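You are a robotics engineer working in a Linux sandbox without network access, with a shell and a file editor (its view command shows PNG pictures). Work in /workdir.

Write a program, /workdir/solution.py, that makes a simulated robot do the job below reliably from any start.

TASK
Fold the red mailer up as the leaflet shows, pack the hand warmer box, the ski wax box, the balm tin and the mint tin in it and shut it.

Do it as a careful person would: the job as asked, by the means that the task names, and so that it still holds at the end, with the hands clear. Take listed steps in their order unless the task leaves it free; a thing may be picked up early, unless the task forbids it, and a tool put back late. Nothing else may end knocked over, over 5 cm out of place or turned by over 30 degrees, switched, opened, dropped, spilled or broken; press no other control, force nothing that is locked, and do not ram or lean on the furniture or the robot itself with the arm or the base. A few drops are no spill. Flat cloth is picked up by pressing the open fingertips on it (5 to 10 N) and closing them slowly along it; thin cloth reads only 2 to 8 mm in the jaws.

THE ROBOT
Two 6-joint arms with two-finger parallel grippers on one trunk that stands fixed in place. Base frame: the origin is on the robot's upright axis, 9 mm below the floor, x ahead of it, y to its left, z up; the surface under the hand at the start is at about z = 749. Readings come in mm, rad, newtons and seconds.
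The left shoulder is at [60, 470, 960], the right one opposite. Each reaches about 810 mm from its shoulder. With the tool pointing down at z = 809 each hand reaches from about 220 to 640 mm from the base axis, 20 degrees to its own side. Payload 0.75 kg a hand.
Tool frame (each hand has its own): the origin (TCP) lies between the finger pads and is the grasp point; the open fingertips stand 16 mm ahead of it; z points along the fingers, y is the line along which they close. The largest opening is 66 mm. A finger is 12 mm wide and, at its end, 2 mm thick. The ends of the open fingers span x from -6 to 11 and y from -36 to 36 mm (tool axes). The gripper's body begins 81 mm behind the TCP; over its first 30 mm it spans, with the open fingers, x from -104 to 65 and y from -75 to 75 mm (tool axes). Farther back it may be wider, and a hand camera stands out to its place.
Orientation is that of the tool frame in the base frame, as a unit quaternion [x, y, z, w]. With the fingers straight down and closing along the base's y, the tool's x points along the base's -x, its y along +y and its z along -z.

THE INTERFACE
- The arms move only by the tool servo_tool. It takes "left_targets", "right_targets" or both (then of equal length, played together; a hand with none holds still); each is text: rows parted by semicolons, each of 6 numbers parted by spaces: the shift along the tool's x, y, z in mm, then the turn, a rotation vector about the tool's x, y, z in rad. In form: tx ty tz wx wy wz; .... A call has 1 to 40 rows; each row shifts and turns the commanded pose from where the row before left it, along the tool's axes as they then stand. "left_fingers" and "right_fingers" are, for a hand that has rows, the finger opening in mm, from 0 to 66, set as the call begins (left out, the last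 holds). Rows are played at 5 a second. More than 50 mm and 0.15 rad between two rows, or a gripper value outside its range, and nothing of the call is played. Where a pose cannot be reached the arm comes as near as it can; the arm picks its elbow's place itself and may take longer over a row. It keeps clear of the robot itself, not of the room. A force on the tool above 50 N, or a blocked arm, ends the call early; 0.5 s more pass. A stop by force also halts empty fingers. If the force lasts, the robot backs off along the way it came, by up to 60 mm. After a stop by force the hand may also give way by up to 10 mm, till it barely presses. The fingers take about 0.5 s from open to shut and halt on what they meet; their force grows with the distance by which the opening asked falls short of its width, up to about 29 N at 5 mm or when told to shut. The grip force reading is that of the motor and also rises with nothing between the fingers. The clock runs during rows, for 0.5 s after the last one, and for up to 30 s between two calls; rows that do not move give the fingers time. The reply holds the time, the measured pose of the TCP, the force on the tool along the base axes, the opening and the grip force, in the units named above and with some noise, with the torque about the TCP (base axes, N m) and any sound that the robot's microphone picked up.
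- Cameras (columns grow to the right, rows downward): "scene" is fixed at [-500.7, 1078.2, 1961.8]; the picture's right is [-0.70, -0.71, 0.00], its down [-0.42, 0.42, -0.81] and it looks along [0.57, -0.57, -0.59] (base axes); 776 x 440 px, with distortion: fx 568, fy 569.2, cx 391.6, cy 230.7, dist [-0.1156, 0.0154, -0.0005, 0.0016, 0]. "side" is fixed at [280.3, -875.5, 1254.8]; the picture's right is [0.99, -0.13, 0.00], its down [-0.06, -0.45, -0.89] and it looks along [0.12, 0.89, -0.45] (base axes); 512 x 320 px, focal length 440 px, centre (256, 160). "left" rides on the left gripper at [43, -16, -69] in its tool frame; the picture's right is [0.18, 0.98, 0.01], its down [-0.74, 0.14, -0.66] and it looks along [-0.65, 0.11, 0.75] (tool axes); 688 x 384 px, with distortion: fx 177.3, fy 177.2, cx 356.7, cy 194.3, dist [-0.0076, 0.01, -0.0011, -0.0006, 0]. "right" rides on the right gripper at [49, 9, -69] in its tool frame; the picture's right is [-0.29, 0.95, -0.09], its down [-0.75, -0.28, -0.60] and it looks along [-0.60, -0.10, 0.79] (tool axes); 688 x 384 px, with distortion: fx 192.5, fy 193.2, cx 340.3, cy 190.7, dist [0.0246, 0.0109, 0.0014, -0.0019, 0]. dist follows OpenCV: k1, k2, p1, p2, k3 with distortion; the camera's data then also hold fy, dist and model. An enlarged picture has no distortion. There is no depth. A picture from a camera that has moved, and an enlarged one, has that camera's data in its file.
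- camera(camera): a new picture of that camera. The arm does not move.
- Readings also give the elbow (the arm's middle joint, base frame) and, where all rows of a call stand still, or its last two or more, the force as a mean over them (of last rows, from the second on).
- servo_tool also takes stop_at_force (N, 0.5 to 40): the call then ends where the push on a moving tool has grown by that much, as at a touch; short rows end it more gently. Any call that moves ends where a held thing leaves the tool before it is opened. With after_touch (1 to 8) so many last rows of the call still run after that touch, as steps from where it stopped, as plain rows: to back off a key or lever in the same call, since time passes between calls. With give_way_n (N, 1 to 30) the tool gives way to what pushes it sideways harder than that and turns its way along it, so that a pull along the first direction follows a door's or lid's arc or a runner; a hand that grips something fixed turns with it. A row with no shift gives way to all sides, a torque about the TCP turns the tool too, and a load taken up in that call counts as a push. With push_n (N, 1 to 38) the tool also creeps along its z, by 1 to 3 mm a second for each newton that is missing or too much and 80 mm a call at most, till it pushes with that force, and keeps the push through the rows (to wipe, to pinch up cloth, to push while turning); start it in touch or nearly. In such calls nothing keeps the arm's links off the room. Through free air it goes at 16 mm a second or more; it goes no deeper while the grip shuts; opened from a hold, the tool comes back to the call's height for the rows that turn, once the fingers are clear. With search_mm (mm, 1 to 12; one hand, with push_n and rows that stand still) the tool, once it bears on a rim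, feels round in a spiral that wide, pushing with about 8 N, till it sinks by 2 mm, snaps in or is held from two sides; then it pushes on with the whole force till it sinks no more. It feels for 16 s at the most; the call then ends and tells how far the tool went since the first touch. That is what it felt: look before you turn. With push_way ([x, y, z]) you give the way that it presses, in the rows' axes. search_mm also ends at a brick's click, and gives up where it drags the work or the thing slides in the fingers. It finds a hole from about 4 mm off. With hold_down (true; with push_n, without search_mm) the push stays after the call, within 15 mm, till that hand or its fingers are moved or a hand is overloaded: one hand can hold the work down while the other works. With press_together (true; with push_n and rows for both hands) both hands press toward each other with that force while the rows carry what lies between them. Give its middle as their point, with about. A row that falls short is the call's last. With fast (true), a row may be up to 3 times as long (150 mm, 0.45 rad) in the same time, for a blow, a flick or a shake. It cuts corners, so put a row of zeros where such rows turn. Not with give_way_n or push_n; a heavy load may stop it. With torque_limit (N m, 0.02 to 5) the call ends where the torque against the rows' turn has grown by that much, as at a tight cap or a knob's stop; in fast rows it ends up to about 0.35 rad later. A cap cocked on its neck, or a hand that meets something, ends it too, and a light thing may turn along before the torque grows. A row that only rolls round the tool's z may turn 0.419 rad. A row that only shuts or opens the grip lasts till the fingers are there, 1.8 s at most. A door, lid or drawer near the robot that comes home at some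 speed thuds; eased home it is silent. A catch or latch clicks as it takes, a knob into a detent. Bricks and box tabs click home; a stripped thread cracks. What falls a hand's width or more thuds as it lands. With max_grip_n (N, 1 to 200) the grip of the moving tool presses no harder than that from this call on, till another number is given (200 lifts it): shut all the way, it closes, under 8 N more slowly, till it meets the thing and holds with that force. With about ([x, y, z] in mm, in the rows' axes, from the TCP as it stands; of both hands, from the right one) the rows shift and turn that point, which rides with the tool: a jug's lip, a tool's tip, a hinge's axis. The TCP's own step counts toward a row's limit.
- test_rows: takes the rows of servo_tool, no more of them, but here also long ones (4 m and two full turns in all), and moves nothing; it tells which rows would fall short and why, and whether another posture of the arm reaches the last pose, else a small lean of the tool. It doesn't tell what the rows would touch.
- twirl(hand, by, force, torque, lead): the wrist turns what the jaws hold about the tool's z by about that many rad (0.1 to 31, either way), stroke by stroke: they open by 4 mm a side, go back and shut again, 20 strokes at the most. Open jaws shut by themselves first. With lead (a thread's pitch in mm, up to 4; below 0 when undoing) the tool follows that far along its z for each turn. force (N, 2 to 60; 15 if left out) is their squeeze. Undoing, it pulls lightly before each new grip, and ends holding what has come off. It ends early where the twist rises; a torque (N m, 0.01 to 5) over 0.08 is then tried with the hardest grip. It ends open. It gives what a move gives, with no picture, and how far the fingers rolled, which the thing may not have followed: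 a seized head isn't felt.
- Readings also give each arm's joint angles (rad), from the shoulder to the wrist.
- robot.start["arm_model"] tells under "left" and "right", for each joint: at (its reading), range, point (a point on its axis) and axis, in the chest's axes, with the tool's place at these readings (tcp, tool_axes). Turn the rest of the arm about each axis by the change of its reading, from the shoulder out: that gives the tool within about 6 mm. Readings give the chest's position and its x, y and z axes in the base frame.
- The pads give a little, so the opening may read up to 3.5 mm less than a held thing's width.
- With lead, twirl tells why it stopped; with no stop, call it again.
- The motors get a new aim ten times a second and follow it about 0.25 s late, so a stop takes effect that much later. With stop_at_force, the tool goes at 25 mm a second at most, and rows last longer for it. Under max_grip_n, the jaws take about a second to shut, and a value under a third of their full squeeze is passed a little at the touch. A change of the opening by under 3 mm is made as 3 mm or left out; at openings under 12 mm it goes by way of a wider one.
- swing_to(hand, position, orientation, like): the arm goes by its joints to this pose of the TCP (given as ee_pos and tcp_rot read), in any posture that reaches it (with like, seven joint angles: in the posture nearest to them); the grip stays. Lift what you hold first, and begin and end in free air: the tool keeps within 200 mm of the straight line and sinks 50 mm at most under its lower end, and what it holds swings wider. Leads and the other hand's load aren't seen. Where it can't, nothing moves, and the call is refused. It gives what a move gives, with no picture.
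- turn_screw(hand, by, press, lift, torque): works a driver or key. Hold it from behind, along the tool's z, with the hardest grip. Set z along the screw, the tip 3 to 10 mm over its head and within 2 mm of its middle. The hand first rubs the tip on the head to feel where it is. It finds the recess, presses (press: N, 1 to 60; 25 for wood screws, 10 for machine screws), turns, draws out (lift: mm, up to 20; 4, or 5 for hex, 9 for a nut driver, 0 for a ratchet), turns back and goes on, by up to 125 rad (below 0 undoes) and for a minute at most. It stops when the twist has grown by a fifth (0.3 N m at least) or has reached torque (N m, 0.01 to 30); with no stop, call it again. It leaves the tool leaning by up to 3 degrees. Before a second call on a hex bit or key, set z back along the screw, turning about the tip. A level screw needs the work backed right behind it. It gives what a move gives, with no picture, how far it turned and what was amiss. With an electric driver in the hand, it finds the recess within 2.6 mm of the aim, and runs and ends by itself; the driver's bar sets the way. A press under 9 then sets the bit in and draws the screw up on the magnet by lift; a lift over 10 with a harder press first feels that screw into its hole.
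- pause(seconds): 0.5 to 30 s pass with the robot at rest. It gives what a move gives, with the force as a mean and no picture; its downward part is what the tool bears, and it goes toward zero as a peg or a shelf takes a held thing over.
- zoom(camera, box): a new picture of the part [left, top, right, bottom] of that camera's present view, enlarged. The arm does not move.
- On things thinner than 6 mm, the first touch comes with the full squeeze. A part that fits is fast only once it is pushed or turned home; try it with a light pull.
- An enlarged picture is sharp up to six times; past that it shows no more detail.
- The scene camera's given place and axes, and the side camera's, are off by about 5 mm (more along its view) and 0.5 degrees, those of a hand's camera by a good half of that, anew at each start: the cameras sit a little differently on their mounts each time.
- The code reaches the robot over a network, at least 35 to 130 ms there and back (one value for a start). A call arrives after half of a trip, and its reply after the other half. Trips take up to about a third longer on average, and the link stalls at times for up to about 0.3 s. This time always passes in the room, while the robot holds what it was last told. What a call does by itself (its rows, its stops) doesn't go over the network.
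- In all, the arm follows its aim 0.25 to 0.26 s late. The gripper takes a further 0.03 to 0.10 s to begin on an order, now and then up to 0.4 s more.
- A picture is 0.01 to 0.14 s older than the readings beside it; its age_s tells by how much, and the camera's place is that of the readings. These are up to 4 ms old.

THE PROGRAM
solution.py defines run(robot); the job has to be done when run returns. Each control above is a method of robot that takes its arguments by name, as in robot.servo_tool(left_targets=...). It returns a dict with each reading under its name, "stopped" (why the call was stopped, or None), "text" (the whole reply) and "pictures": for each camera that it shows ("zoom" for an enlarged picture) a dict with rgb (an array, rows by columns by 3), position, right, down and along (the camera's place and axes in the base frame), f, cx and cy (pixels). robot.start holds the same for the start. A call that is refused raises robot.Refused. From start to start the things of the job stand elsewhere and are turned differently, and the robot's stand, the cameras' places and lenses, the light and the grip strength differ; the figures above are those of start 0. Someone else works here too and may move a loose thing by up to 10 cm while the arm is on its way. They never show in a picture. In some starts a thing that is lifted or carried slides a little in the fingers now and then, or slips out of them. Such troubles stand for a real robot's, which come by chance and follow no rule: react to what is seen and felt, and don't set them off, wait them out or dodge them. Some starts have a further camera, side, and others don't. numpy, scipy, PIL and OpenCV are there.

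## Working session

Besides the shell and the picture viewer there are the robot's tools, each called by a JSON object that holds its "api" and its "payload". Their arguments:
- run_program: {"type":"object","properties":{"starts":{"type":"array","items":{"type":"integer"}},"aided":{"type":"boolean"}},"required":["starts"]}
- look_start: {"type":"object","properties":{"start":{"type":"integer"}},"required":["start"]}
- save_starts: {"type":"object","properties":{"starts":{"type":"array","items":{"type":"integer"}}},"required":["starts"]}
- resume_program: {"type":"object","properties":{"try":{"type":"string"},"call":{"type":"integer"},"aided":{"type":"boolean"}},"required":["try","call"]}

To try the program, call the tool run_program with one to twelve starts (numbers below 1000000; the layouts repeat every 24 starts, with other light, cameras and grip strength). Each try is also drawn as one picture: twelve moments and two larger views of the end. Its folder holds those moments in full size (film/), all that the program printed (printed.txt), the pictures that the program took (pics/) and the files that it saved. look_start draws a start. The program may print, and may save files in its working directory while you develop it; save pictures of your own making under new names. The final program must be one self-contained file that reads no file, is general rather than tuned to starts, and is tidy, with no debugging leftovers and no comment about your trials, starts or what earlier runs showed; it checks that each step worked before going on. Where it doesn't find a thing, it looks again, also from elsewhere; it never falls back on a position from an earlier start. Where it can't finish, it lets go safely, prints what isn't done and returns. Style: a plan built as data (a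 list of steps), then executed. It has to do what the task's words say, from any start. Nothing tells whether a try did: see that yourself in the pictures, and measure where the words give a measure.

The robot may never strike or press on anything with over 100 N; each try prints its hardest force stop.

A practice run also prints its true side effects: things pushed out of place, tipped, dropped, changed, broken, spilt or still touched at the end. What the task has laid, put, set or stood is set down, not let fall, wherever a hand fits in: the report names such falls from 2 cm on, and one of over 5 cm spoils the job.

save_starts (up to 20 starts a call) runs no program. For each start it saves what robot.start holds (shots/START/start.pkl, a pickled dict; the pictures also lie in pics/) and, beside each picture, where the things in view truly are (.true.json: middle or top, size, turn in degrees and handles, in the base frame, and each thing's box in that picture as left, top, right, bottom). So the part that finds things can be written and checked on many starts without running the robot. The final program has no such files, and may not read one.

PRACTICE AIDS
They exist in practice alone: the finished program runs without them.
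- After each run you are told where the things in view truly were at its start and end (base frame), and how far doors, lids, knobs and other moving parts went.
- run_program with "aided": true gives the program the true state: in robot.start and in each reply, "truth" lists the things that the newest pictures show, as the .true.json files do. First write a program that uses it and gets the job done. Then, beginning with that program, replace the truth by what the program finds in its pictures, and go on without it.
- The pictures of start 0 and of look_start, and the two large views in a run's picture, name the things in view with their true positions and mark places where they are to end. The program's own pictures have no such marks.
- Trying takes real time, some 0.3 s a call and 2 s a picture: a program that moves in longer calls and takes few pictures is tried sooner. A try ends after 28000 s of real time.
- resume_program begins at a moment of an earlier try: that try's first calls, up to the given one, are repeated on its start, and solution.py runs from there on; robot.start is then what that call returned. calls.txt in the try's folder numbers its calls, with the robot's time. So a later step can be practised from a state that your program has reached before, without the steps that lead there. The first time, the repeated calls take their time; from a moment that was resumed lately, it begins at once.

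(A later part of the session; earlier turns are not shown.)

{"api": "run_program", "payload": {"starts": [156,157,158,159,160,161,162,163,164,165,166,167], "aided": false}}

```text
start 156: the program ran to its end; ended at 1566 s after 882 calls; force stops 0; side effects: none; picture: runs/107_start156/film.png
truly, at the start (base frame, mm): red mailer middle [402.0, -147.0, 750.0], turned -100.0 degrees; hand warmer box middle [398.0, -443.0, 756.0], turned -63.0 degrees; red mailer inside top [405.0, -148.0, 751.0], turned -100.0 degrees; ski wax box middle [585.0, 220.0, 757.0], turned -52.0 degrees; balm tin middle [539.0, 125.0, 757.0], turned -98.0 degrees; mint tin middle [489.0, -369.0, 756.0], turned 67.0 degrees; red mailer left front ear middle [344.0, -23.0, 750.0], turned to -0.0 degrees (shut 90.0, open 0.0); red mailer left inner wall middle [435.0, 36.0, 750.0], turned to -0.0 degrees (shut 90.0, open 0.0); red mailer left wall top middle [430.0, 5.0, 750.0], turned to -0.0 degrees (shut 90.0, open 0.0); red mailer right inner wall middle [368.0, -331.0, 750.0], turned to -0.0 degrees (shut 90.0, open 0.0); red mailer right wall top middle [373.0, -300.0, 750.0], turned to -0.0 degrees (shut 90.0, open 0.0); red mailer right back ear middle [459.0, -272.0, 750.0], turned to 0.0 degrees (shut 90.0, open 0.0); red mailer right outer wall middle [379.0, -268.0, 750.0], turned to -0.0 degrees (shut 90.0, open 0.0); red mailer left outer wall middle [424.0, -27.0, 750.0], turned to -0.0 degrees (shut 90.0, open 0.0); red mailer right lid wing middle [540.0, -278.0, 750.0], turned to 0.0 degrees (shut 90.0, open 0.0); red mailer right front ear middle [303.0, -244.0, 750.0], turned to -0.0 degrees (shut 90.0, open 0.0)
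truly, at the end (base frame, mm): red mailer middle [451.0, -65.0, 750.0], turned -114.0 degrees; hand warmer box middle [471.0, -43.0, 759.0], turned -24.0 degrees; red mailer inside top [455.0, -67.0, 751.0], turned -114.0 degrees; ski wax box middle [448.0, -103.0, 760.0], turned -24.0 degrees; balm tin middle [468.0, -38.0, 777.0], turned -179.0 degrees; mint tin middle [442.0, -99.0, 777.0], turned 156.0 degrees; red mailer right wall top middle [415.0, -148.0, 807.0], turned to 93.5 degrees (shut 90.0, open 0.0); red mailer right outer wall middle [413.0, -151.0, 779.0], turned to 89.5 degrees (shut 90.0, open 0.0); red mailer right back ear middle [441.0, -159.0, 777.0], turned to 89.5 degrees (shut 90.0, open 0.0); red mailer right inner wall middle [416.0, -144.0, 779.0], turned to 85.8 degrees (shut 90.0, open 0.0); red mailer right lid wing middle [419.0, -141.0, 784.0], turned to 88.9 degrees (shut 90.0, open 0.0); red mailer right front ear middle [388.0, -136.0, 778.0], turned to 89.4 degrees (shut 90.0, open 0.0); red mailer lid middle [452.0, -65.0, 805.0], turned to 91.4 degrees (shut 90.0, open 0.0); red mailer back wall middle [498.0, -86.0, 779.0], turned to 91.3 degrees (shut 90.0, open 0.0); red mailer tuck flap middle [407.0, -45.0, 777.0], turned to 88.2 degrees (shut 90.0, open 0.0); red mailer front wall middle [404.0, -44.0, 778.0], turned to 89.2 degrees (shut 90.0, open 0.0)
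truly, parts that move: red mailer left front ear turns from 90 (shut) to 0 (open) degrees: -0 at the start, -12.4 to 146.4 on the way, 89.4 at the end; red mailer left inner wall turns from 90 (shut) to 0 (open) degrees: -0 at the start, -0 to 108.6 on the way, 85.4 at the end; red mailer left wall top turns from 90 (shut) to 0 (open) degrees: -0 at the start, -0 to 102.8 on the way, 93.9 at the end; red mailer right inner wall turns from 90 (shut) to 0 (open) degrees: -0 at the start, -0 to 108.7 on the way, 85.8 at the end; red mailer right wall top turns from 90 (shut) to 0 (open) degrees: -0 at the start, -0 to 103.2 on the way, 93.5 at the end; red mailer right back ear turns from 90 (shut) to 0 (open) degrees: 0 at the start, -0.3 to 127.1 on the way, 89.5 at the end; red mailer right outer wall turns from 90 (shut) to 0 (open) degrees: -0 at the start, -0.2 to 90.4 on the way, 89.5 at the end; red mailer left outer wall turns from 90 (shut) to 0 (open) degrees: -0 at the start, -0 to 90.4 on the way, 89.5 at the end
While trying to pack the ski wax box: the ski wax box has been moved.
The mailer is folded, packed and shut.

start 157: the program ran to its end; ended at 1941 s after 1052 calls; force stops 0; side effects: none; picture: runs/107_start157/film.png
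truly, at the start (base frame, mm): red mailer middle [399.0, 9.0, 745.0], turned 43.0 degrees; hand warmer box middle [297.0, -313.0, 752.0], turned 112.0 degrees; red mailer inside top [396.0, 12.0, 747.0], turned 43.0 degrees; ski wax box middle [517.0, -161.0, 753.0], turned 125.0 degrees; balm tin middle [326.0, 296.0, 753.0], turned -17.0 degrees; mint tin middle [264.0, 383.0, 753.0], turned -67.0 degrees; red mailer left outer wall middle [310.0, -75.0, 745.0], turned to -0.0 degrees (shut 90.0, open 0.0); red mailer left front ear middle [371.0, -126.0, 745.0], turned to -0.0 degrees (shut 90.0, open 0.0); red mailer left wall top middle [286.0, -97.0, 745.0], turned to -0.0 degrees (shut 90.0, open 0.0); red mailer left inner wall middle [263.0, -119.0, 745.0], turned to -0.0 degrees (shut 90.0, open 0.0); red mailer left back ear middle [263.0, -11.0, 745.0], turned to 0.0 degrees (shut 90.0, open 0.0); red mailer front wall middle [454.0, -50.0, 745.0], turned to 0.0 degrees (shut 90.0, open 0.0); red mailer back wall middle [344.0, 67.0, 745.0], turned to -0.0 degrees (shut 90.0, open 0.0); red mailer left lid wing middle [214.0, 54.0, 745.0], turned to 0.0 degrees (shut 90.0, open 0.0); red mailer lid middle [290.0, 125.0, 745.0], turned to -0.0 degrees (shut 90.0, open 0.0); red mailer tuck flap middle [238.0, 180.0, 745.0], turned to -0.0 degrees (shut 90.0, open 0.0)
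truly, at the end (base frame, mm): red mailer middle [458.0, -60.0, 745.0], turned -109.0 degrees; hand warmer box middle [473.0, -37.0, 755.0], turned 161.0 degrees; red mailer inside top [462.0, -62.0, 747.0], turned -109.0 degrees; ski wax box middle [455.0, -92.0, 756.0], turned 160.0 degrees; balm tin middle [473.0, -38.0, 773.0], turned 138.0 degrees; mint tin middle [452.0, -93.0, 775.0], turned 160.0 degrees; leaflet middle [609.0, 425.0, 876.0], turned -60.0 degrees; red mailer right wall top middle [428.0, -145.0, 803.0], turned to 93.9 degrees (shut 90.0, open 0.0); red mailer right outer wall middle [427.0, -148.0, 774.0], turned to 89.5 degrees (shut 90.0, open 0.0); red mailer right front ear middle [400.0, -135.0, 773.0], turned to 89.4 degrees (shut 90.0, open 0.0); red mailer right back ear middle [455.0, -155.0, 772.0], turned to 89.5 degrees (shut 90.0, open 0.0); red mailer right inner wall middle [429.0, -142.0, 775.0], turned to 85.4 degrees (shut 90.0, open 0.0); red mailer right lid wing middle [431.0, -138.0, 780.0], turned to 88.9 degrees (shut 90.0, open 0.0); red mailer lid middle [458.0, -60.0, 801.0], turned to 91.3 degrees (shut 90.0, open 0.0); red mailer front wall middle [409.0, -43.0, 774.0], turned to 89.1 degrees (shut 90.0, open 0.0); red mailer tuck flap middle [412.0, -44.0, 773.0], turned to 88.2 degrees (shut 90.0, open 0.0)
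truly, parts that move: red mailer left outer wall turns from 90 (shut) to 0 (open) degrees: -0 at the start, -1.9 to 90.4 on the way, 89.6 at the end; red mailer left front ear turns from 90 (shut) to 0 (open) degrees: -0 at the start, -23.6 to 145.9 on the way, 89.4 at the end; red mailer left wall top turns from 90 (shut) to 0 (open) degrees: -0 at the start, -0 to 99.8 on the way, 94.9 at the end; red mailer left inner wall turns from 90 (shut) to 0 (open) degrees: -0 at the start, -0 to 108.2 on the way, 85.5 at the end; red mailer left back ear turns from 90 (shut) to 0 (open) degrees: 0 at the start, -1.8 to 131.8 on the way, 89.5 at the end; red mailer front wall turns from 90 (shut) to 0 (open) degrees: 0 at the start, -0.8 to 146.2 on the way, 89.1 at the end; red mailer back wall turns from 90 (shut) to 0 (open) degrees: -0 at the start, -0.1 to 135.7 on the way, 91.3 at the end; red mailer left lid wing turns from 90 (shut) to 0 (open) degrees: 0 at the start, 0 to 111 on the way, 87.7 at the end
While trying to pack the ski wax box: a move was cut short: stopped in row 10 (right hand): the held thing left the tool.
The mailer is folded, packed and shut.

start 158: the program ran to its end; ended at 1637 s after 907 calls; force stops 0; side effects: none; picture: runs/107_start158/film.png
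truly, at the start (base frame, mm): red mailer middle [357.0, 6.0, 735.0], turned -93.0 degrees; hand warmer box middle [453.0, -316.0, 741.0], turned -24.0 degrees; red mailer inside top [361.0, 6.0, 736.0], turned -93.0 degrees; ski wax box middle [340.0, -300.0, 742.0], turned 87.0 degrees; balm tin middle [326.0, 293.0, 742.0], turned -116.0 degrees; mint tin middle [445.0, 304.0, 742.0], turned -64.0 degrees; red mailer left wall top middle [364.0, 161.0, 735.0], turned to -0.0 degrees (shut 90.0, open 0.0); red mailer left outer wall middle [363.0, 128.0, 735.0], turned to -0.0 degrees (shut 90.0, open 0.0); red mailer right wall top middle [350.0, -149.0, 735.0], turned to -0.0 degrees (shut 90.0, open 0.0); red mailer right inner wall middle [349.0, -180.0, 735.0], turned to -0.0 degrees (shut 90.0, open 0.0); red mailer right outer wall middle [351.0, -116.0, 735.0], turned to -0.0 degrees (shut 90.0, open 0.0); red mailer left inner wall middle [366.0, 192.0, 735.0], turned to -0.0 degrees (shut 90.0, open 0.0); red mailer left back ear middle [441.0, 115.0, 735.0], turned to 0.0 degrees (shut 90.0, open 0.0); red mailer right back ear middle [431.0, -110.0, 735.0], turned to 0.0 degrees (shut 90.0, open 0.0); red mailer left front ear middle [283.0, 122.0, 735.0], turned to -0.0 degrees (shut 90.0, open 0.0); red mailer right front ear middle [273.0, -103.0, 735.0], turned to -0.0 degrees (shut 90.0, open 0.0)
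truly, at the end (base frame, mm): red mailer middle [447.0, -56.0, 735.0], turned -109.0 degrees; hand warmer box middle [466.0, -31.0, 744.0], turned -19.0 degrees; red mailer inside top [450.0, -57.0, 736.0], turned -109.0 degrees; ski wax box middle [446.0, -92.0, 745.0], turned 160.0 degrees; balm tin middle [463.0, -28.0, 761.0], turned -25.0 degrees; mint tin middle [444.0, -91.0, 763.0], turned -19.0 degrees; red mailer right wall top middle [417.0, -141.0, 793.0], turned to 93.5 degrees (shut 90.0, open 0.0); red mailer right outer wall middle [416.0, -144.0, 764.0], turned to 89.5 degrees (shut 90.0, open 0.0); red mailer right front ear middle [390.0, -131.0, 763.0], turned to 89.4 degrees (shut 90.0, open 0.0); red mailer right back ear middle [444.0, -150.0, 762.0], turned to 89.5 degrees (shut 90.0, open 0.0); red mailer right inner wall middle [419.0, -137.0, 764.0], turned to 85.8 degrees (shut 90.0, open 0.0); red mailer right lid wing middle [421.0, -134.0, 769.0], turned to 88.9 degrees (shut 90.0, open 0.0); red mailer lid middle [447.0, -56.0, 790.0], turned to 91.4 degrees (shut 90.0, open 0.0); red mailer back wall middle [495.0, -72.0, 764.0], turned to 91.2 degrees (shut 90.0, open 0.0); red mailer front wall middle [398.0, -39.0, 763.0], turned to 89.2 degrees (shut 90.0, open 0.0); red mailer tuck flap middle [400.0, -40.0, 763.0], turned to 88.1 degrees (shut 90.0, open 0.0)
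truly, parts that move: red mailer left wall top turns from 90 (shut) to 0 (open) degrees: -0 at the start, -0 to 98.5 on the way, 92.5 at the end; red mailer left outer wall turns from 90 (shut) to 0 (open) degrees: -0 at the start, -0.7 to 90.4 on the way, 89.5 at the end; red mailer right wall top turns from 90 (shut) to 0 (open) degrees: -0 at the start, -0 to 99.2 on the way, 93.5 at the end; red mailer right inner wall turns from 90 (shut) to 0 (open) degrees: -0 at the start, -0 to 108.8 on the way, 85.8 at the end; red mailer right outer wall turns from 90 (shut) to 0 (open) degrees: -0 at the start, -0 to 90.4 on the way, 89.5 at the end; red mailer left inner wall turns from 90 (shut) to 0 (open) degrees: -0 at the start, -0 to 110.1 on the way, 86.9 at the end; red mailer left back ear turns from 90 (shut) to 0 (open) degrees: 0 at the start, -1.4 to 132.1 on the way, 89.5 at the end; red mailer right back ear turns from 90 (shut) to 0 (open) degrees: 0 at the start, -1.4 to 132 on the way, 89.5 at the end
The mailer is folded, packed and shut.

start 159: the program ran to its end; ended at 1603 s after 922 calls; force stops 0; side effects: none; picture: runs/107_start159/film.png
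truly, at the start (base frame, mm): red mailer middle [325.0, -63.0, 736.0], turned -113.0 degrees; hand warmer box middle [367.0, -431.0, 743.0], turned -36.0 degrees; red mailer inside top [329.0, -64.0, 737.0], turned -113.0 degrees; ski wax box middle [306.0, 280.0, 744.0], turned -142.0 degrees; balm tin middle [231.0, 129.0, 743.0], turned 82.0 degrees; mint tin middle [435.0, -314.0, 742.0], turned 136.0 degrees; red mailer left outer wall middle [374.0, 50.0, 736.0], turned to -0.0 degrees (shut 90.0, open 0.0); red mailer left wall top middle [386.0, 79.0, 736.0], turned to -0.0 degrees (shut 90.0, open 0.0); red mailer left front ear middle [297.0, 72.0, 736.0], turned to -0.0 degrees (shut 90.0, open 0.0); red mailer left inner wall middle [399.0, 108.0, 736.0], turned to -0.0 degrees (shut 90.0, open 0.0); red mailer right back ear middle [353.0, -197.0, 736.0], turned to 0.0 degrees (shut 90.0, open 0.0); red mailer right wall top middle [263.0, -205.0, 736.0], turned to -0.0 degrees (shut 90.0, open 0.0); red mailer left back ear middle [442.0, 9.0, 736.0], turned to 0.0 degrees (shut 90.0, open 0.0); red mailer right outer wall middle [276.0, -175.0, 736.0], turned to -0.0 degrees (shut 90.0, open 0.0); red mailer right lid wing middle [430.0, -221.0, 736.0], turned to 0.0 degrees (shut 90.0, open 0.0); red mailer right inner wall middle [251.0, -234.0, 736.0], turned to -0.0 degrees (shut 90.0, open 0.0)
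truly, at the end (base frame, mm): red mailer middle [446.0, -54.0, 736.0], turned -110.0 degrees; hand warmer box middle [461.0, -29.0, 746.0], turned -21.0 degrees; red mailer inside top [450.0, -55.0, 737.0], turned -110.0 degrees; ski wax box middle [442.0, -87.0, 747.0], turned 159.0 degrees; balm tin middle [462.0, -31.0, 763.0], turned 76.0 degrees; mint tin middle [441.0, -86.0, 765.0], turned -20.0 degrees; red mailer right wall top middle [415.0, -138.0, 794.0], turned to 92.3 degrees (shut 90.0, open 0.0); red mailer right outer wall middle [414.0, -141.0, 765.0], turned to 89.5 degrees (shut 90.0, open 0.0); red mailer right back ear middle [442.0, -148.0, 763.0], turned to 89.5 degrees (shut 90.0, open 0.0); red mailer right front ear middle [388.0, -128.0, 764.0], turned to 89.4 degrees (shut 90.0, open 0.0); red mailer right inner wall middle [417.0, -135.0, 766.0], turned to 87.0 degrees (shut 90.0, open 0.0); red mailer right lid wing middle [419.0, -131.0, 771.0], turned to 88.9 degrees (shut 90.0, open 0.0); leaflet middle [629.0, 233.0, 867.0], turned -78.0 degrees; red mailer lid middle [447.0, -54.0, 792.0], turned to 91.3 degrees (shut 90.0, open 0.0)
truly, parts that move: red mailer left outer wall turns from 90 (shut) to 0 (open) degrees: -0 at the start, -2 to 90.4 on the way, 89.5 at the end; red mailer left wall top turns from 90 (shut) to 0 (open) degrees: -0 at the start, -0 to 99.6 on the way, 94.7 at the end; red mailer left front ear turns from 90 (shut) to 0 (open) degrees: -0 at the start, -23.7 to 154.6 on the way, 89.4 at the end; red mailer left inner wall turns from 90 (shut) to 0 (open) degrees: -0 at the start, -0 to 103.2 on the way, 84.6 at the end; red mailer right back ear turns from 90 (shut) to 0 (open) degrees: 0 at the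 start, -0.9 to 133.5 on the way, 89.5 at the end; red mailer right wall top turns from 90 (shut) to 0 (open) degrees: -0 at the start, -0 to 99.4 on the way, 92.3 at the end; red mailer left back ear turns from 90 (shut) to 0 (open) degrees: 0 at the start, -1.4 to 123.8 on the way, 89.5 at the end; red mailer right outer wall turns from 90 (shut) to 0 (open) degrees: -0 at the start, -0 to 90.4 on the way, 89.5 at the end
The mailer is folded, packed and shut.

start 160: the program ran to its end; ended at 1606 s after 937 calls; force stops 0; side effects: none; picture: runs/107_start160/film.png
truly, at the start (base frame, mm): red mailer middle [315.0, -32.0, 733.0], turned -66.0 degrees; hand warmer box middle [335.0, 385.0, 740.0], turned -29.0 degrees; red mailer inside top [319.0, -30.0, 735.0], turned -66.0 degrees; ski wax box middle [444.0, -364.0, 741.0], turned -51.0 degrees; balm tin middle [597.0, -126.0, 740.0], turned -103.0 degrees; mint tin middle [362.0, 195.0, 740.0], turned 164.0 degrees; red mailer left back ear middle [341.0, 103.0, 733.0], turned to 0.0 degrees (shut 90.0, open 0.0); red mailer left lid wing middle [419.0, 127.0, 733.0], turned to 0.0 degrees (shut 90.0, open 0.0); red mailer left outer wall middle [265.0, 80.0, 733.0], turned to -0.0 degrees (shut 90.0, open 0.0); red mailer left wall top middle [252.0, 109.0, 733.0], turned to -0.0 degrees (shut 90.0, open 0.0); red mailer left inner wall middle [239.0, 138.0, 733.0], turned to -0.0 degrees (shut 90.0, open 0.0); red mailer back wall middle [389.0, 1.0, 733.0], turned to -0.0 degrees (shut 90.0, open 0.0); red mailer lid middle [461.0, 33.0, 733.0], turned to -0.0 degrees (shut 90.0, open 0.0); red mailer left front ear middle [197.0, 38.0, 733.0], turned to -0.0 degrees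 (shut 90.0, open 0.0); red mailer right front ear middle [289.0, -167.0, 733.0], turned to -0.0 degrees (shut 90.0, open 0.0); red mailer right outer wall middle [365.0, -144.0, 733.0], turned to -0.0 degrees (shut 90.0, open 0.0)
truly, at the end (base frame, mm): red mailer middle [442.0, -76.0, 733.0], turned -113.0 degrees; hand warmer box middle [458.0, -52.0, 743.0], turned 157.0 degrees; red mailer inside top [446.0, -77.0, 735.0], turned -113.0 degrees; ski wax box middle [435.0, -109.0, 744.0], turned -24.0 degrees; balm tin middle [458.0, -54.0, 761.0], turned -58.0 degrees; mint tin middle [438.0, -108.0, 762.0], turned 157.0 degrees; red mailer right wall top middle [406.0, -159.0, 791.0], turned to 92.2 degrees (shut 90.0, open 0.0); red mailer right outer wall middle [405.0, -162.0, 762.0], turned to 89.5 degrees (shut 90.0, open 0.0); leaflet middle [636.0, 346.0, 864.0], turned -102.0 degrees; red mailer right back ear middle [432.0, -170.0, 760.0], turned to 89.5 degrees (shut 90.0, open 0.0); red mailer right inner wall middle [408.0, -155.0, 763.0], turned to 87.0 degrees (shut 90.0, open 0.0); red mailer right lid wing middle [410.0, -152.0, 768.0], turned to 88.9 degrees (shut 90.0, open 0.0); red mailer right front ear middle [379.0, -147.0, 761.0], turned to 89.4 degrees (shut 90.0, open 0.0); red mailer lid middle [442.0, -76.0, 789.0], turned to 91.3 degrees (shut 90.0, open 0.0); red mailer back wall middle [489.0, -96.0, 762.0], turned to 91.3 degrees (shut 90.0, open 0.0); red mailer tuck flap middle [397.0, -57.0, 761.0], turned to 88.2 degrees (shut 90.0, open 0.0)
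truly, parts that move: red mailer left back ear turns from 90 (shut) to 0 (open) degrees: 0 at the start, -1.4 to 129.6 on the way, 89.5 at the end; red mailer left lid wing turns from 90 (shut) to 0 (open) degrees: 0 at the start, 0 to 111 on the way, 88.9 at the end; red mailer left outer wall turns from 90 (shut) to 0 (open) degrees: -0 at the start, -0 to 90.4 on the way, 89.5 at the end; red mailer left wall top turns from 90 (shut) to 0 (open) degrees: -0 at the start, -0 to 100.9 on the way, 94.8 at the end; red mailer left inner wall turns from 90 (shut) to 0 (open) degrees: -0 at the start, -0 to 106.1 on the way, 84.5 at the end; red mailer back wall turns from 90 (shut) to 0 (open) degrees: -0 at the start, -0.1 to 136 on the way, 91.3 at the end; red mailer lid turns from 90 (shut) to 0 (open) degrees: -0 at the start, -1.2 to 91.4 on the way, 91.3 at the end; red mailer left front ear turns from 90 (shut) to 0 (open) degrees: -0 at the start, -20.7 to 146.6 on the way, 89.4 at the end
While trying to clear the middle of the table: the mint tin has been moved.
The mailer is folded, packed and shut.

start 161: the program ran to its end; ended at 2158 s after 1213 calls; force stops 0; side effects: none; picture: runs/107_start161/film.png
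truly, at the start (base frame, mm): red mailer middle [439.0, -74.0, 734.0], turned 72.0 degrees; hand warmer box middle [593.0, -220.0, 741.0], turned 1.0 degrees; red mailer inside top [435.0, -73.0, 736.0], turned 72.0 degrees; ski wax box middle [282.0, 259.0, 741.0], turned 1.0 degrees; balm tin middle [476.0, 229.0, 741.0], turned 48.0 degrees; mint tin middle [459.0, -424.0, 742.0], turned -70.0 degrees; red mailer right lid wing middle [318.0, 73.0, 734.0], turned to 0.0 degrees (shut 90.0, open 0.0); red mailer right back ear middle [398.0, 57.0, 734.0], turned to 0.0 degrees (shut 90.0, open 0.0); red mailer lid middle [287.0, -26.0, 734.0], turned to -0.0 degrees (shut 90.0, open 0.0); red mailer right wall top middle [486.0, 73.0, 734.0], turned to -0.0 degrees (shut 90.0, open 0.0); red mailer right outer wall middle [476.0, 42.0, 734.0], turned to -0.0 degrees (shut 90.0, open 0.0); red mailer right inner wall middle [496.0, 103.0, 734.0], turned to -0.0 degrees (shut 90.0, open 0.0); red mailer back wall middle [362.0, -50.0, 734.0], turned to -0.0 degrees (shut 90.0, open 0.0); red mailer tuck flap middle [215.0, -3.0, 734.0], turned to -0.0 degrees (shut 90.0, open 0.0); red mailer left inner wall middle [382.0, -252.0, 734.0], turned to -0.0 degrees (shut 90.0, open 0.0); red mailer left wall top middle [392.0, -222.0, 734.0], turned to -0.0 degrees (shut 90.0, open 0.0)
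truly, at the end (base frame, mm): red mailer middle [448.0, -57.0, 734.0], turned -111.0 degrees; hand warmer box middle [465.0, -32.0, 744.0], turned 160.0 degrees; red mailer inside top [452.0, -59.0, 736.0], turned -111.0 degrees; ski wax box middle [444.0, -89.0, 744.0], turned -21.0 degrees; balm tin middle [464.0, -29.0, 761.0], turned -151.0 degrees; mint tin middle [445.0, -84.0, 762.0], turned -21.0 degrees; red mailer right wall top middle [416.0, -142.0, 792.0], turned to 89.8 degrees (shut 90.0, open 0.0); red mailer right outer wall middle [415.0, -145.0, 764.0], turned to 89.5 degrees (shut 90.0, open 0.0); red mailer right back ear middle [443.0, -152.0, 761.0], turned to 89.4 degrees (shut 90.0, open 0.0); red mailer right inner wall middle [418.0, -138.0, 764.0], turned to 89.5 degrees (shut 90.0, open 0.0); red mailer right front ear middle [389.0, -131.0, 762.0], turned to 89.4 degrees (shut 90.0, open 0.0); red mailer right lid wing middle [420.0, -135.0, 769.0], turned to 88.9 degrees (shut 90.0, open 0.0); leaflet middle [675.0, 273.0, 865.0], turned -74.0 degrees; red mailer lid middle [449.0, -57.0, 790.0], turned to 91.3 degrees (shut 90.0, open 0.0); red mailer back wall middle [496.0, -75.0, 763.0], turned to 91.3 degrees (shut 90.0, open 0.0); red mailer front wall middle [400.0, -39.0, 763.0], turned to 89.1 degrees (shut 90.0, open 0.0)
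truly, parts that move: red mailer right lid wing turns from 90 (shut) to 0 (open) degrees: 0 at the start, 0 to 109.7 on the way, 88.9 at the end; red mailer right back ear turns from 90 (shut) to 0 (open) degrees: 0 at the start, -1.3 to 130.3 on the way, 89.4 at the end; red mailer lid turns from 90 (shut) to 0 (open) degrees: -0 at the start, -1.5 to 91.4 on the way, 91.3 at the end; red mailer right wall top turns from 90 (shut) to 0 (open) degrees: -0 at the start, -0 to 98.1 on the way, 89.8 at the end; red mailer right outer wall turns from 90 (shut) to 0 (open) degrees: -0 at the start, -0 to 90.3 on the way, 89.5 at the end; red mailer right inner wall turns from 90 (shut) to 0 (open) degrees: -0 at the start, -0 to 109.9 on the way, 89.5 at the end; red mailer back wall turns from 90 (shut) to 0 (open) degrees: -0 at the start, -0.1 to 136.1 on the way, 91.3 at the end; red mailer tuck flap turns from 90 (shut) to 0 (open) degrees: -0 at the start, -0 to 123.3 on the way, 88.2 at the end
While trying to fold the left ears in: there is no way to shift the mailer.
While trying to fold the left ears in: there is no way to shift the mailer.
While trying to fold the left ears in: there is no way to shift the mailer.
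While trying to fold the left ears in: there is no way to shift the mailer.
While trying to pack the ski wax box: the ski wax box has been moved.
The mailer is folded, packed and shut.

start 162: the program ran to its end; ended at 1470 s after 847 calls; force stops 0; side effects: none; picture: runs/107_start162/film.png
truly, at the start (base frame, mm): red mailer middle [375.0, -51.0, 749.0], turned -85.0 degrees; hand warmer box middle [384.0, -456.0, 756.0], turned 178.0 degrees; red mailer inside top [379.0, -50.0, 750.0], turned -85.0 degrees; ski wax box middle [356.0, 210.0, 757.0], turned -94.0 degrees; balm tin middle [536.0, 172.0, 756.0], turned -67.0 degrees; mint tin middle [473.0, -390.0, 756.0], turned 81.0 degrees; red mailer right inner wall middle [393.0, -236.0, 749.0], turned to -0.0 degrees (shut 90.0, open 0.0); red mailer right wall top middle [390.0, -205.0, 749.0], turned to -0.0 degrees (shut 90.0, open 0.0); red mailer left outer wall middle [363.0, 71.0, 749.0], turned to -0.0 degrees (shut 90.0, open 0.0); red mailer left wall top middle [360.0, 103.0, 749.0], turned to -0.0 degrees (shut 90.0, open 0.0); red mailer right outer wall middle [387.0, -173.0, 749.0], turned to -0.0 degrees (shut 90.0, open 0.0); red mailer right front ear middle [307.0, -170.0, 749.0], turned to -0.0 degrees (shut 90.0, open 0.0); red mailer left inner wall middle [357.0, 135.0, 749.0], turned to -0.0 degrees (shut 90.0, open 0.0); red mailer left front ear middle [286.0, 54.0, 749.0], turned to -0.0 degrees (shut 90.0, open 0.0); red mailer left back ear middle [443.0, 69.0, 749.0], turned to 0.0 degrees (shut 90.0, open 0.0); red mailer right back ear middle [465.0, -155.0, 749.0], turned to 0.0 degrees (shut 90.0, open 0.0)
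truly, at the end (base frame, mm): red mailer middle [455.0, -66.0, 749.0], turned -111.0 degrees; hand warmer box middle [472.0, -41.0, 759.0], turned -19.0 degrees; red mailer inside top [459.0, -67.0, 751.0], turned -111.0 degrees; ski wax box middle [454.0, -104.0, 760.0], turned 158.0 degrees; balm tin middle [473.0, -42.0, 777.0], turned 6.0 degrees; mint tin middle [448.0, -100.0, 778.0], turned 160.0 degrees; red mailer right wall top middle [423.0, -151.0, 807.0], turned to 92.3 degrees (shut 90.0, open 0.0); red mailer right outer wall middle [422.0, -154.0, 778.0], turned to 89.5 degrees (shut 90.0, open 0.0); red mailer right front ear middle [396.0, -140.0, 777.0], turned to 89.4 degrees (shut 90.0, open 0.0); red mailer right back ear middle [450.0, -160.0, 776.0], turned to 89.4 degrees (shut 90.0, open 0.0); red mailer right inner wall middle [425.0, -147.0, 779.0], turned to 87.0 degrees (shut 90.0, open 0.0); red mailer right lid wing middle [427.0, -144.0, 784.0], turned to 88.9 degrees (shut 90.0, open 0.0); red mailer lid middle [455.0, -66.0, 805.0], turned to 91.3 degrees (shut 90.0, open 0.0); red mailer back wall middle [503.0, -84.0, 778.0], turned to 91.3 degrees (shut 90.0, open 0.0); red mailer front wall middle [406.0, -48.0, 778.0], turned to 89.1 degrees (shut 90.0, open 0.0); red mailer tuck flap middle [409.0, -49.0, 777.0], turned to 88.2 degrees (shut 90.0, open 0.0)
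truly, parts that move: red mailer right inner wall turns from 90 (shut) to 0 (open) degrees: -0 at the start, -0 to 105.8 on the way, 87 at the end; red mailer right wall top turns from 90 (shut) to 0 (open) degrees: -0 at the start, -0 to 101.2 on the way, 92.3 at the end; red mailer left outer wall turns from 90 (shut) to 0 (open) degrees: -0 at the start, -0 to 90.4 on the way, 89.5 at the end; red mailer left wall top turns from 90 (shut) to 0 (open) degrees: -0 at the start, -0 to 102.1 on the way, 94.9 at the end; red mailer right outer wall turns from 90 (shut) to 0 (open) degrees: -0 at the start, -0.7 to 90.4 on the way, 89.5 at the end; red mailer right front ear turns from 90 (shut) to 0 (open) degrees: -0 at the start, -25.8 to 156.8 on the way, 89.4 at the end; red mailer left inner wall turns from 90 (shut) to 0 (open) degrees: -0 at the start, -0 to 106.6 on the way, 84.4 at the end; red mailer left front ear turns from 90 (shut) to 0 (open) degrees: -0 at the start, -24.4 to 150.8 on the way, 89.4 at the end
The mailer is folded, packed and shut.

start 163: the program ran to its end; ended at 1504 s after 869 calls; force stops 0; side effects: none; picture: runs/107_start163/film.png
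truly, at the start (base frame, mm): red mailer middle [362.0, -117.0, 742.0], turned -93.0 degrees; hand warmer box middle [340.0, -412.0, 749.0], turned 142.0 degrees; red mailer inside top [366.0, -117.0, 744.0], turned -93.0 degrees; ski wax box middle [387.0, 230.0, 749.0], turned 151.0 degrees; balm tin middle [477.0, -376.0, 750.0], turned 87.0 degrees; mint tin middle [500.0, 192.0, 750.0], turned 133.0 degrees; red mailer left inner wall middle [371.0, 70.0, 742.0], turned to -0.0 degrees (shut 90.0, open 0.0); red mailer right back ear middle [436.0, -233.0, 742.0], turned to 0.0 degrees (shut 90.0, open 0.0); red mailer left wall top middle [369.0, 38.0, 742.0], turned to -0.0 degrees (shut 90.0, open 0.0); red mailer right inner wall middle [353.0, -303.0, 742.0], turned to -0.0 degrees (shut 90.0, open 0.0); red mailer right wall top middle [354.0, -271.0, 742.0], turned to -0.0 degrees (shut 90.0, open 0.0); red mailer left outer wall middle [368.0, 6.0, 742.0], turned to -0.0 degrees (shut 90.0, open 0.0); red mailer right outer wall middle [356.0, -239.0, 742.0], turned to -0.0 degrees (shut 90.0, open 0.0); red mailer left front ear middle [288.0, 0.0, 742.0], turned to -0.0 degrees (shut 90.0, open 0.0); red mailer right lid wing middle [517.0, -227.0, 742.0], turned to 0.0 degrees (shut 90.0, open 0.0); red mailer left back ear middle [446.0, -8.0, 742.0], turned to 0.0 degrees (shut 90.0, open 0.0)
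truly, at the end (base frame, mm): red mailer middle [447.0, -68.0, 742.0], turned -113.0 degrees; hand warmer box middle [463.0, -40.0, 752.0], turned 156.0 degrees; red mailer inside top [451.0, -70.0, 744.0], turned -113.0 degrees; ski wax box middle [441.0, -99.0, 752.0], turned 157.0 degrees; balm tin middle [463.0, -46.0, 770.0], turned 156.0 degrees; mint tin middle [439.0, -99.0, 769.0], turned 157.0 degrees; red mailer right wall top middle [412.0, -151.0, 800.0], turned to 93.3 degrees (shut 90.0, open 0.0); red mailer right outer wall middle [411.0, -154.0, 771.0], turned to 89.5 degrees (shut 90.0, open 0.0); red mailer right back ear middle [438.0, -162.0, 769.0], turned to 89.4 degrees (shut 90.0, open 0.0); red mailer right inner wall middle [413.0, -148.0, 772.0], turned to 86.0 degrees (shut 90.0, open 0.0); red mailer right lid wing middle [416.0, -144.0, 777.0], turned to 88.9 degrees (shut 90.0, open 0.0); red mailer right front ear middle [385.0, -139.0, 770.0], turned to 89.4 degrees (shut 90.0, open 0.0); red mailer lid middle [447.0, -68.0, 798.0], turned to 91.4 degrees (shut 90.0, open 0.0); leaflet middle [701.0, 281.0, 873.0], turned -90.0 degrees; red mailer back wall middle [494.0, -88.0, 771.0], turned to 91.3 degrees (shut 90.0, open 0.0); red mailer tuck flap middle [402.0, -49.0, 770.0], turned to 88.2 degrees (shut 90.0, open 0.0)
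truly, parts that move: red mailer left inner wall turns from 90 (shut) to 0 (open) degrees: -0 at the start, -0 to 105.5 on the way, 84.6 at the end; red mailer right back ear turns from 90 (shut) to 0 (open) degrees: 0 at the start, 0 to 125.6 on the way, 89.4 at the end; red mailer left wall top turns from 90 (shut) to 0 (open) degrees: -0 at the start, -0 to 99.7 on the way, 94.7 at the end; red mailer right inner wall turns from 90 (shut) to 0 (open) degrees: -0 at the start, -0.1 to 108.8 on the way, 86 at the end; red mailer right wall top turns from 90 (shut) to 0 (open) degrees: -0 at the start, -0 to 103 on the way, 93.3 at the end; red mailer left outer wall turns from 90 (shut) to 0 (open) degrees: -0 at the start, -0 to 90.4 on the way, 89.5 at the end; red mailer right outer wall turns from 90 (shut) to 0 (open) degrees: -0 at the start, -0.3 to 90.4 on the way, 89.5 at the end; red mailer left front ear turns from 90 (shut) to 0 (open) degrees: -0 at the start, -22.7 to 146.6 on the way, 89.4 at the end
The mailer is folded, packed and shut.

start 164: the program ran to its end; ended at 1567 s after 911 calls; force stops 0; side effects: none; picture: runs/107_start164/film.png
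truly, at the start (base frame, mm): red mailer middle [318.0, 216.0, 739.0], turned -120.0 degrees; hand warmer box middle [423.0, -240.0, 747.0], turned 43.0 degrees; red mailer inside top [321.0, 214.0, 741.0], turned -120.0 degrees; ski wax box middle [313.0, 456.0, 747.0], turned 82.0 degrees; balm tin middle [416.0, 460.0, 747.0], turned 127.0 degrees; mint tin middle [303.0, -190.0, 746.0], turned 62.0 degrees; red mailer right lid wing middle [406.0, 47.0, 739.0], turned to 0.0 degrees (shut 90.0, open 0.0); red mailer right back ear middle [331.0, 79.0, 739.0], turned to 0.0 degrees (shut 90.0, open 0.0); red mailer left front ear middle [304.0, 353.0, 739.0], turned to -0.0 degrees (shut 90.0, open 0.0); red mailer right inner wall middle [226.0, 54.0, 739.0], turned to -0.0 degrees (shut 90.0, open 0.0); red mailer right wall top middle [241.0, 81.0, 739.0], turned to -0.0 degrees (shut 90.0, open 0.0); red mailer left outer wall middle [378.0, 323.0, 739.0], turned to -0.0 degrees (shut 90.0, open 0.0); red mailer left wall top middle [394.0, 351.0, 739.0], turned to -0.0 degrees (shut 90.0, open 0.0); red mailer right outer wall middle [257.0, 109.0, 739.0], turned to -0.0 degrees (shut 90.0, open 0.0); red mailer left inner wall middle [409.0, 378.0, 739.0], turned to -0.0 degrees (shut 90.0, open 0.0); red mailer front wall middle [248.0, 255.0, 739.0], turned to 0.0 degrees (shut 90.0, open 0.0)
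truly, at the end (base frame, mm): red mailer middle [454.0, -51.0, 739.0], turned -108.0 degrees; hand warmer box middle [471.0, -23.0, 750.0], turned 159.0 degrees; red mailer inside top [457.0, -52.0, 741.0], turned -108.0 degrees; ski wax box middle [450.0, -81.0, 750.0], turned -18.0 degrees; balm tin middle [470.0, -25.0, 768.0], turned -23.0 degrees; mint tin middle [448.0, -86.0, 766.0], turned 162.0 degrees; red mailer right wall top middle [425.0, -136.0, 797.0], turned to 92.1 degrees (shut 90.0, open 0.0); red mailer right outer wall middle [424.0, -139.0, 769.0], turned to 89.5 degrees (shut 90.0, open 0.0); red mailer right front ear middle [397.0, -127.0, 767.0], turned to 89.4 degrees (shut 90.0, open 0.0); red mailer right back ear middle [452.0, -145.0, 767.0], turned to 89.4 degrees (shut 90.0, open 0.0); red mailer right inner wall middle [426.0, -133.0, 769.0], turned to 87.2 degrees (shut 90.0, open 0.0); red mailer right lid wing middle [429.0, -129.0, 774.0], turned to 88.9 degrees (shut 90.0, open 0.0); leaflet middle [679.0, 373.0, 871.0], turned -68.0 degrees; red mailer lid middle [454.0, -51.0, 795.0], turned to 91.5 degrees (shut 90.0, open 0.0)
truly, parts that move: red mailer right lid wing turns from 90 (shut) to 0 (open) degrees: 0 at the start, 0 to 110.8 on the way, 88.9 at the end; red mailer right back ear turns from 90 (shut) to 0 (open) degrees: 0 at the start, -0.8 to 131.3 on the way, 89.4 at the end; red mailer left front ear turns from 90 (shut) to 0 (open) degrees: -0 at the start, -16.3 to 145.6 on the way, 89.4 at the end; red mailer right inner wall turns from 90 (shut) to 0 (open) degrees: -0 at the start, -0 to 109.2 on the way, 87.2 at the end; red mailer right wall top turns from 90 (shut) to 0 (open) degrees: -0 at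 the start, -0 to 99.4 on the way, 92.1 at the end; red mailer left outer wall turns from 90 (shut) to 0 (open) degrees: -0 at the start, -2.5 to 90.4 on the way, 89.5 at the end; red mailer left wall top turns from 90 (shut) to 0 (open) degrees: -0 at the start, -0 to 102.1 on the way, 94.9 at the end; red mailer right outer wall turns from 90 (shut) to 0 (open) degrees: -0 at the start, -0 to 90.4 on the way, 89.5 at the end
While trying to clear the middle of the table: the hand warmer box has been moved.
The mailer is folded, packed and shut.

start 165: the program ran to its end; ended at 1668 s after 956 calls; force stops 0; side effects: none; picture: runs/107_start165/film.png
truly, at the start (base frame, mm): red mailer middle [491.0, -147.0, 738.0], turned 90.0 degrees; hand warmer box middle [374.0, -427.0, 746.0], turned 107.0 degrees; red mailer inside top [487.0, -147.0, 740.0], turned 90.0 degrees; ski wax box middle [422.0, 155.0, 746.0], turned 58.0 degrees; balm tin middle [612.0, 228.0, 746.0], turned -142.0 degrees; mint tin middle [511.0, -485.0, 745.0], turned -179.0 degrees; red mailer right lid wing middle [331.0, -45.0, 738.0], turned to 0.0 degrees (shut 90.0, open 0.0); red mailer right back ear middle [411.0, -36.0, 738.0], turned to 0.0 degrees (shut 90.0, open 0.0); red mailer left lid wing middle [332.0, -252.0, 738.0], turned to 0.0 degrees (shut 90.0, open 0.0); red mailer left back ear middle [413.0, -260.0, 738.0], turned to 0.0 degrees (shut 90.0, open 0.0); red mailer right inner wall middle [490.0, 39.0, 738.0], turned to -0.0 degrees (shut 90.0, open 0.0); red mailer right wall top middle [490.0, 7.0, 738.0], turned to -0.0 degrees (shut 90.0, open 0.0); red mailer right outer wall middle [490.0, -25.0, 738.0], turned to -0.0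 degrees (shut 90.0, open 0.0); red mailer lid middle [332.0, -148.0, 738.0], turned to -0.0 degrees (shut 90.0, open 0.0); red mailer back wall middle [410.0, -148.0, 738.0], turned to -0.0 degrees (shut 90.0, open 0.0); red mailer tuck flap middle [256.0, -149.0, 738.0], turned to -0.0 degrees (shut 90.0, open 0.0)
truly, at the end (base frame, mm): red mailer middle [449.0, -62.0, 738.0], turned -109.0 degrees; hand warmer box middle [463.0, -34.0, 749.0], turned 161.0 degrees; red mailer inside top [453.0, -63.0, 740.0], turned -109.0 degrees; ski wax box middle [447.0, -95.0, 749.0], turned -19.0 degrees; balm tin middle [461.0, -37.0, 766.0], turned 135.0 degrees; mint tin middle [442.0, -94.0, 767.0], turned -19.0 degrees; red mailer right wall top middle [419.0, -147.0, 796.0], turned to 91.3 degrees (shut 90.0, open 0.0); red mailer right outer wall middle [418.0, -150.0, 768.0], turned to 89.5 degrees (shut 90.0, open 0.0); red mailer right front ear middle [391.0, -137.0, 766.0], turned to 89.4 degrees (shut 90.0, open 0.0); red mailer right back ear middle [446.0, -156.0, 765.0], turned to 89.4 degrees (shut 90.0, open 0.0); red mailer right inner wall middle [420.0, -143.0, 768.0], turned to 88.0 degrees (shut 90.0, open 0.0); red mailer right lid wing middle [423.0, -140.0, 773.0], turned to 88.9 degrees (shut 90.0, open 0.0); red mailer lid middle [449.0, -62.0, 794.0], turned to 91.4 degrees (shut 90.0, open 0.0); red mailer back wall middle [497.0, -79.0, 768.0], turned to 91.3 degrees (shut 90.0, open 0.0); red mailer front wall middle [400.0, -45.0, 767.0], turned to 89.1 degrees (shut 90.0, open 0.0); red mailer tuck flap middle [403.0, -46.0, 766.0], turned to 88.2 degrees (shut 90.0, open 0.0)
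truly, parts that move: red mailer right lid wing turns from 90 (shut) to 0 (open) degrees: 0 at the start, 0 to 110.6 on the way, 88.9 at the end; red mailer right back ear turns from 90 (shut) to 0 (open) degrees: 0 at the start, -0.4 to 131.9 on the way, 89.4 at the end; red mailer left lid wing turns from 90 (shut) to 0 (open) degrees: 0 at the start, 0 to 111 on the way, 88.9 at the end; red mailer left back ear turns from 90 (shut) to 0 (open) degrees: 0 at the start, -0.9 to 132 on the way, 89.5 at the end; red mailer right inner wall turns from 90 (shut) to 0 (open) degrees: -0 at the start, -0 to 109.2 on the way, 88 at the end; red mailer right wall top turns from 90 (shut) to 0 (open) degrees: -0 at the start, -0 to 99.2 on the way, 91.3 at the end; red mailer right outer wall turns from 90 (shut) to 0 (open) degrees: -0 at the start, -1.5 to 90.4 on the way, 89.5 at the end; red mailer lid turns from 90 (shut) to 0 (open) degrees: -0 at the start, -0.8 to 91.4 on the way, 91.4 at the end
The mailer is folded, packed and shut.

start 166: the program ran to its end; ended at 1707 s after 915 calls; force stops 0; side effects: none; picture: runs/107_start166/film.png
truly, at the start (base frame, mm): red mailer middle [445.0, -32.0, 749.0], turned 108.0 degrees; hand warmer box middle [353.0, 248.0, 756.0], turned -103.0 degrees; red mailer inside top [441.0, -33.0, 751.0], turned 108.0 degrees; ski wax box middle [617.0, -139.0, 757.0], turned 48.0 degrees; balm tin middle [431.0, 345.0, 757.0], turned 101.0 degrees; mint tin middle [356.0, -359.0, 756.0], turned -155.0 degrees; red mailer right inner wall middle [387.0, 145.0, 749.0], turned to -0.0 degrees (shut 90.0, open 0.0); red mailer right wall top middle [397.0, 115.0, 749.0], turned to -0.0 degrees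 (shut 90.0, open 0.0); red mailer right outer wall middle [407.0, 84.0, 749.0], turned to -0.0 degrees (shut 90.0, open 0.0); red mailer right front ear middle [485.0, 99.0, 749.0], turned to -0.0 degrees (shut 90.0, open 0.0); red mailer right back ear middle [335.0, 50.0, 749.0], turned to 0.0 degrees (shut 90.0, open 0.0); red mailer lid middle [293.0, -82.0, 749.0], turned to -0.0 degrees (shut 90.0, open 0.0); red mailer back wall middle [368.0, -57.0, 749.0], turned to -0.0 degrees (shut 90.0, open 0.0); red mailer left lid wing middle [325.0, -180.0, 749.0], turned to 0.0 degrees (shut 90.0, open 0.0); red mailer left back ear middle [404.0, -164.0, 749.0], turned to 0.0 degrees (shut 90.0, open 0.0); red mailer right lid wing middle [261.0, 16.0, 749.0], turned to 0.0 degrees (shut 90.0, open 0.0)
truly, at the end (base frame, mm): red mailer middle [449.0, -55.0, 749.0], turned -107.0 degrees; hand warmer box middle [463.0, -26.0, 759.0], turned -18.0 degrees; red mailer inside top [453.0, -56.0, 751.0], turned -107.0 degrees; ski wax box middle [447.0, -86.0, 760.0], turned 161.0 degrees; balm tin middle [464.0, -28.0, 777.0], turned 180.0 degrees; mint tin middle [447.0, -82.0, 777.0], turned 162.0 degrees; red mailer right wall top middle [423.0, -141.0, 807.0], turned to 92.8 degrees (shut 90.0, open 0.0); red mailer right outer wall middle [422.0, -145.0, 779.0], turned to 89.5 degrees (shut 90.0, open 0.0); red mailer right front ear middle [395.0, -133.0, 777.0], turned to 89.4 degrees (shut 90.0, open 0.0); red mailer right inner wall middle [424.0, -138.0, 779.0], turned to 86.5 degrees (shut 90.0, open 0.0); red mailer right back ear middle [450.0, -150.0, 776.0], turned to 89.5 degrees (shut 90.0, open 0.0); red mailer right lid wing middle [426.0,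 -134.0, 784.0], turned to 88.9 degrees (shut 90.0, open 0.0); red mailer lid middle [450.0, -55.0, 805.0], turned to 91.4 degrees (shut 90.0, open 0.0); red mailer front wall middle [400.0, -40.0, 778.0], turned to 89.2 degrees (shut 90.0, open 0.0); red mailer tuck flap middle [403.0, -41.0, 777.0], turned to 88.1 degrees (shut 90.0, open 0.0); leaflet middle [709.0, 280.0, 880.0], turned -93.0 degrees
truly, parts that move: red mailer right inner wall turns from 90 (shut) to 0 (open) degrees: -0 at the start, -0 to 106 on the way, 86.5 at the end; red mailer right wall top turns from 90 (shut) to 0 (open) degrees: -0 at the start, -0.1 to 102.1 on the way, 92.8 at the end; red mailer right outer wall turns from 90 (shut) to 0 (open) degrees: -0 at the start, -0.2 to 90.4 on the way, 89.5 at the end; red mailer right front ear turns from 90 (shut) to 0 (open) degrees: -0 at the start, -19.1 to 146.8 on the way, 89.4 at the end; red mailer right back ear turns from 90 (shut) to 0 (open) degrees: 0 at the start, -0.3 to 130.7 on the way, 89.5 at the end; red mailer lid turns from 90 (shut) to 0 (open) degrees: -0 at the start, -1.5 to 91.4 on the way, 91.4 at the end; red mailer back wall turns from 90 (shut) to 0 (open) degrees: -0 at the start, -0.1 to 136 on the way, 91.2 at the end; red mailer left lid wing turns from 90 (shut) to 0 (open) degrees: 0 at the start, 0 to 111.4 on the way, 88.9 at the end
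The mailer is folded, packed and shut.

start 167: the program ran to its end; ended at 1644 s after 939 calls; force stops 0; side effects: none; picture: runs/107_start167/film.png
truly, at the start (base frame, mm): red mailer middle [331.0, 185.0, 749.0], turned -80.0 degrees; hand warmer box middle [361.0, -159.0, 756.0], turned -84.0 degrees; red mailer inside top [335.0, 186.0, 750.0], turned -80.0 degrees; ski wax box middle [545.0, -193.0, 756.0], turned 70.0 degrees; balm tin middle [317.0, 547.0, 756.0], turned 28.0 degrees; mint tin middle [484.0, 408.0, 756.0], turned 55.0 degrees; red mailer right front ear middle [273.0, 61.0, 749.0], turned to -0.0 degrees (shut 90.0, open 0.0); red mailer right wall top middle [358.0, 33.0, 749.0], turned to -0.0 degrees (shut 90.0, open 0.0); red mailer right inner wall middle [364.0, 2.0, 749.0], turned to -0.0 degrees (shut 90.0, open 0.0); red mailer right outer wall middle [353.0, 65.0, 749.0], turned to -0.0 degrees (shut 90.0, open 0.0); red mailer left back ear middle [389.0, 310.0, 749.0], turned to 0.0 degrees (shut 90.0, open 0.0); red mailer left lid wing middle [470.0, 315.0, 749.0], turned to 0.0 degrees (shut 90.0, open 0.0); red mailer left inner wall middle [298.0, 369.0, 749.0], turned to -0.0 degrees (shut 90.0, open 0.0); red mailer left wall top middle [304.0, 338.0, 749.0], turned to -0.0 degrees (shut 90.0, open 0.0); red mailer left outer wall middle [309.0, 306.0, 749.0], turned to -0.0 degrees (shut 90.0, open 0.0); red mailer right back ear middle [429.0, 89.0, 749.0], turned to 0.0 degrees (shut 90.0, open 0.0)
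truly, at the end (base frame, mm): red mailer middle [447.0, -52.0, 749.0], turned -112.0 degrees; hand warmer box middle [462.0, -24.0, 759.0], turned 158.0 degrees; red mailer inside top [451.0, -53.0, 750.0], turned -112.0 degrees; ski wax box middle [443.0, -84.0, 759.0], turned 157.0 degrees; balm tin middle [462.0, -29.0, 777.0], turned -64.0 degrees; mint tin middle [440.0, -83.0, 776.0], turned -22.0 degrees; red mailer right wall top middle [414.0, -136.0, 806.0], turned to 92.4 degrees (shut 90.0, open 0.0); red mailer right outer wall middle [413.0, -139.0, 778.0], turned to 89.5 degrees (shut 90.0, open 0.0); red mailer right back ear middle [440.0, -146.0, 776.0], turned to 89.5 degrees (shut 90.0, open 0.0); red mailer right inner wall middle [415.0, -132.0, 778.0], turned to 86.9 degrees (shut 90.0, open 0.0); red mailer right lid wing middle [418.0, -129.0, 783.0], turned to 88.9 degrees (shut 90.0, open 0.0); red mailer right front ear middle [387.0, -125.0, 777.0], turned to 89.4 degrees (shut 90.0, open 0.0); red mailer lid middle [448.0, -52.0, 804.0], turned to 91.3 degrees (shut 90.0, open 0.0); red mailer back wall middle [495.0, -71.0, 778.0], turned to 91.3 degrees (shut 90.0, open 0.0); red mailer tuck flap middle [402.0, -34.0, 776.0], turned to 88.2 degrees (shut 90.0, open 0.0)
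truly, parts that move: red mailer right front ear turns from 90 (shut) to 0 (open) degrees: -0 at the start, -18.7 to 146.8 on the way, 89.4 at the end; red mailer right wall top turns from 90 (shut) to 0 (open) degrees: -0 at the start, -0.1 to 100.4 on the way, 92.4 at the end; red mailer right inner wall turns from 90 (shut) to 0 (open) degrees: -0 at the start, -0.1 to 110.2 on the way, 86.9 at the end; red mailer right outer wall turns from 90 (shut) to 0 (open) degrees: -0 at the start, -0 to 90.4 on the way, 89.5 at the end; red mailer left back ear turns from 90 (shut) to 0 (open) degrees: 0 at the start, -1.4 to 132 on the way, 89.5 at the end; red mailer left lid wing turns from 90 (shut) to 0 (open) degrees: 0 at the start, 0 to 111 on the way, 88.2 at the end; red mailer left inner wall turns from 90 (shut) to 0 (open) degrees: -0 at the start, -0 to 110.4 on the way, 85.8 at the end; red mailer left wall top turns from 90 (shut) to 0 (open) degrees: -0 at the start, -0.1 to 99.2 on the way, 94.2 at the end
The mailer is folded, packed and shut.
```

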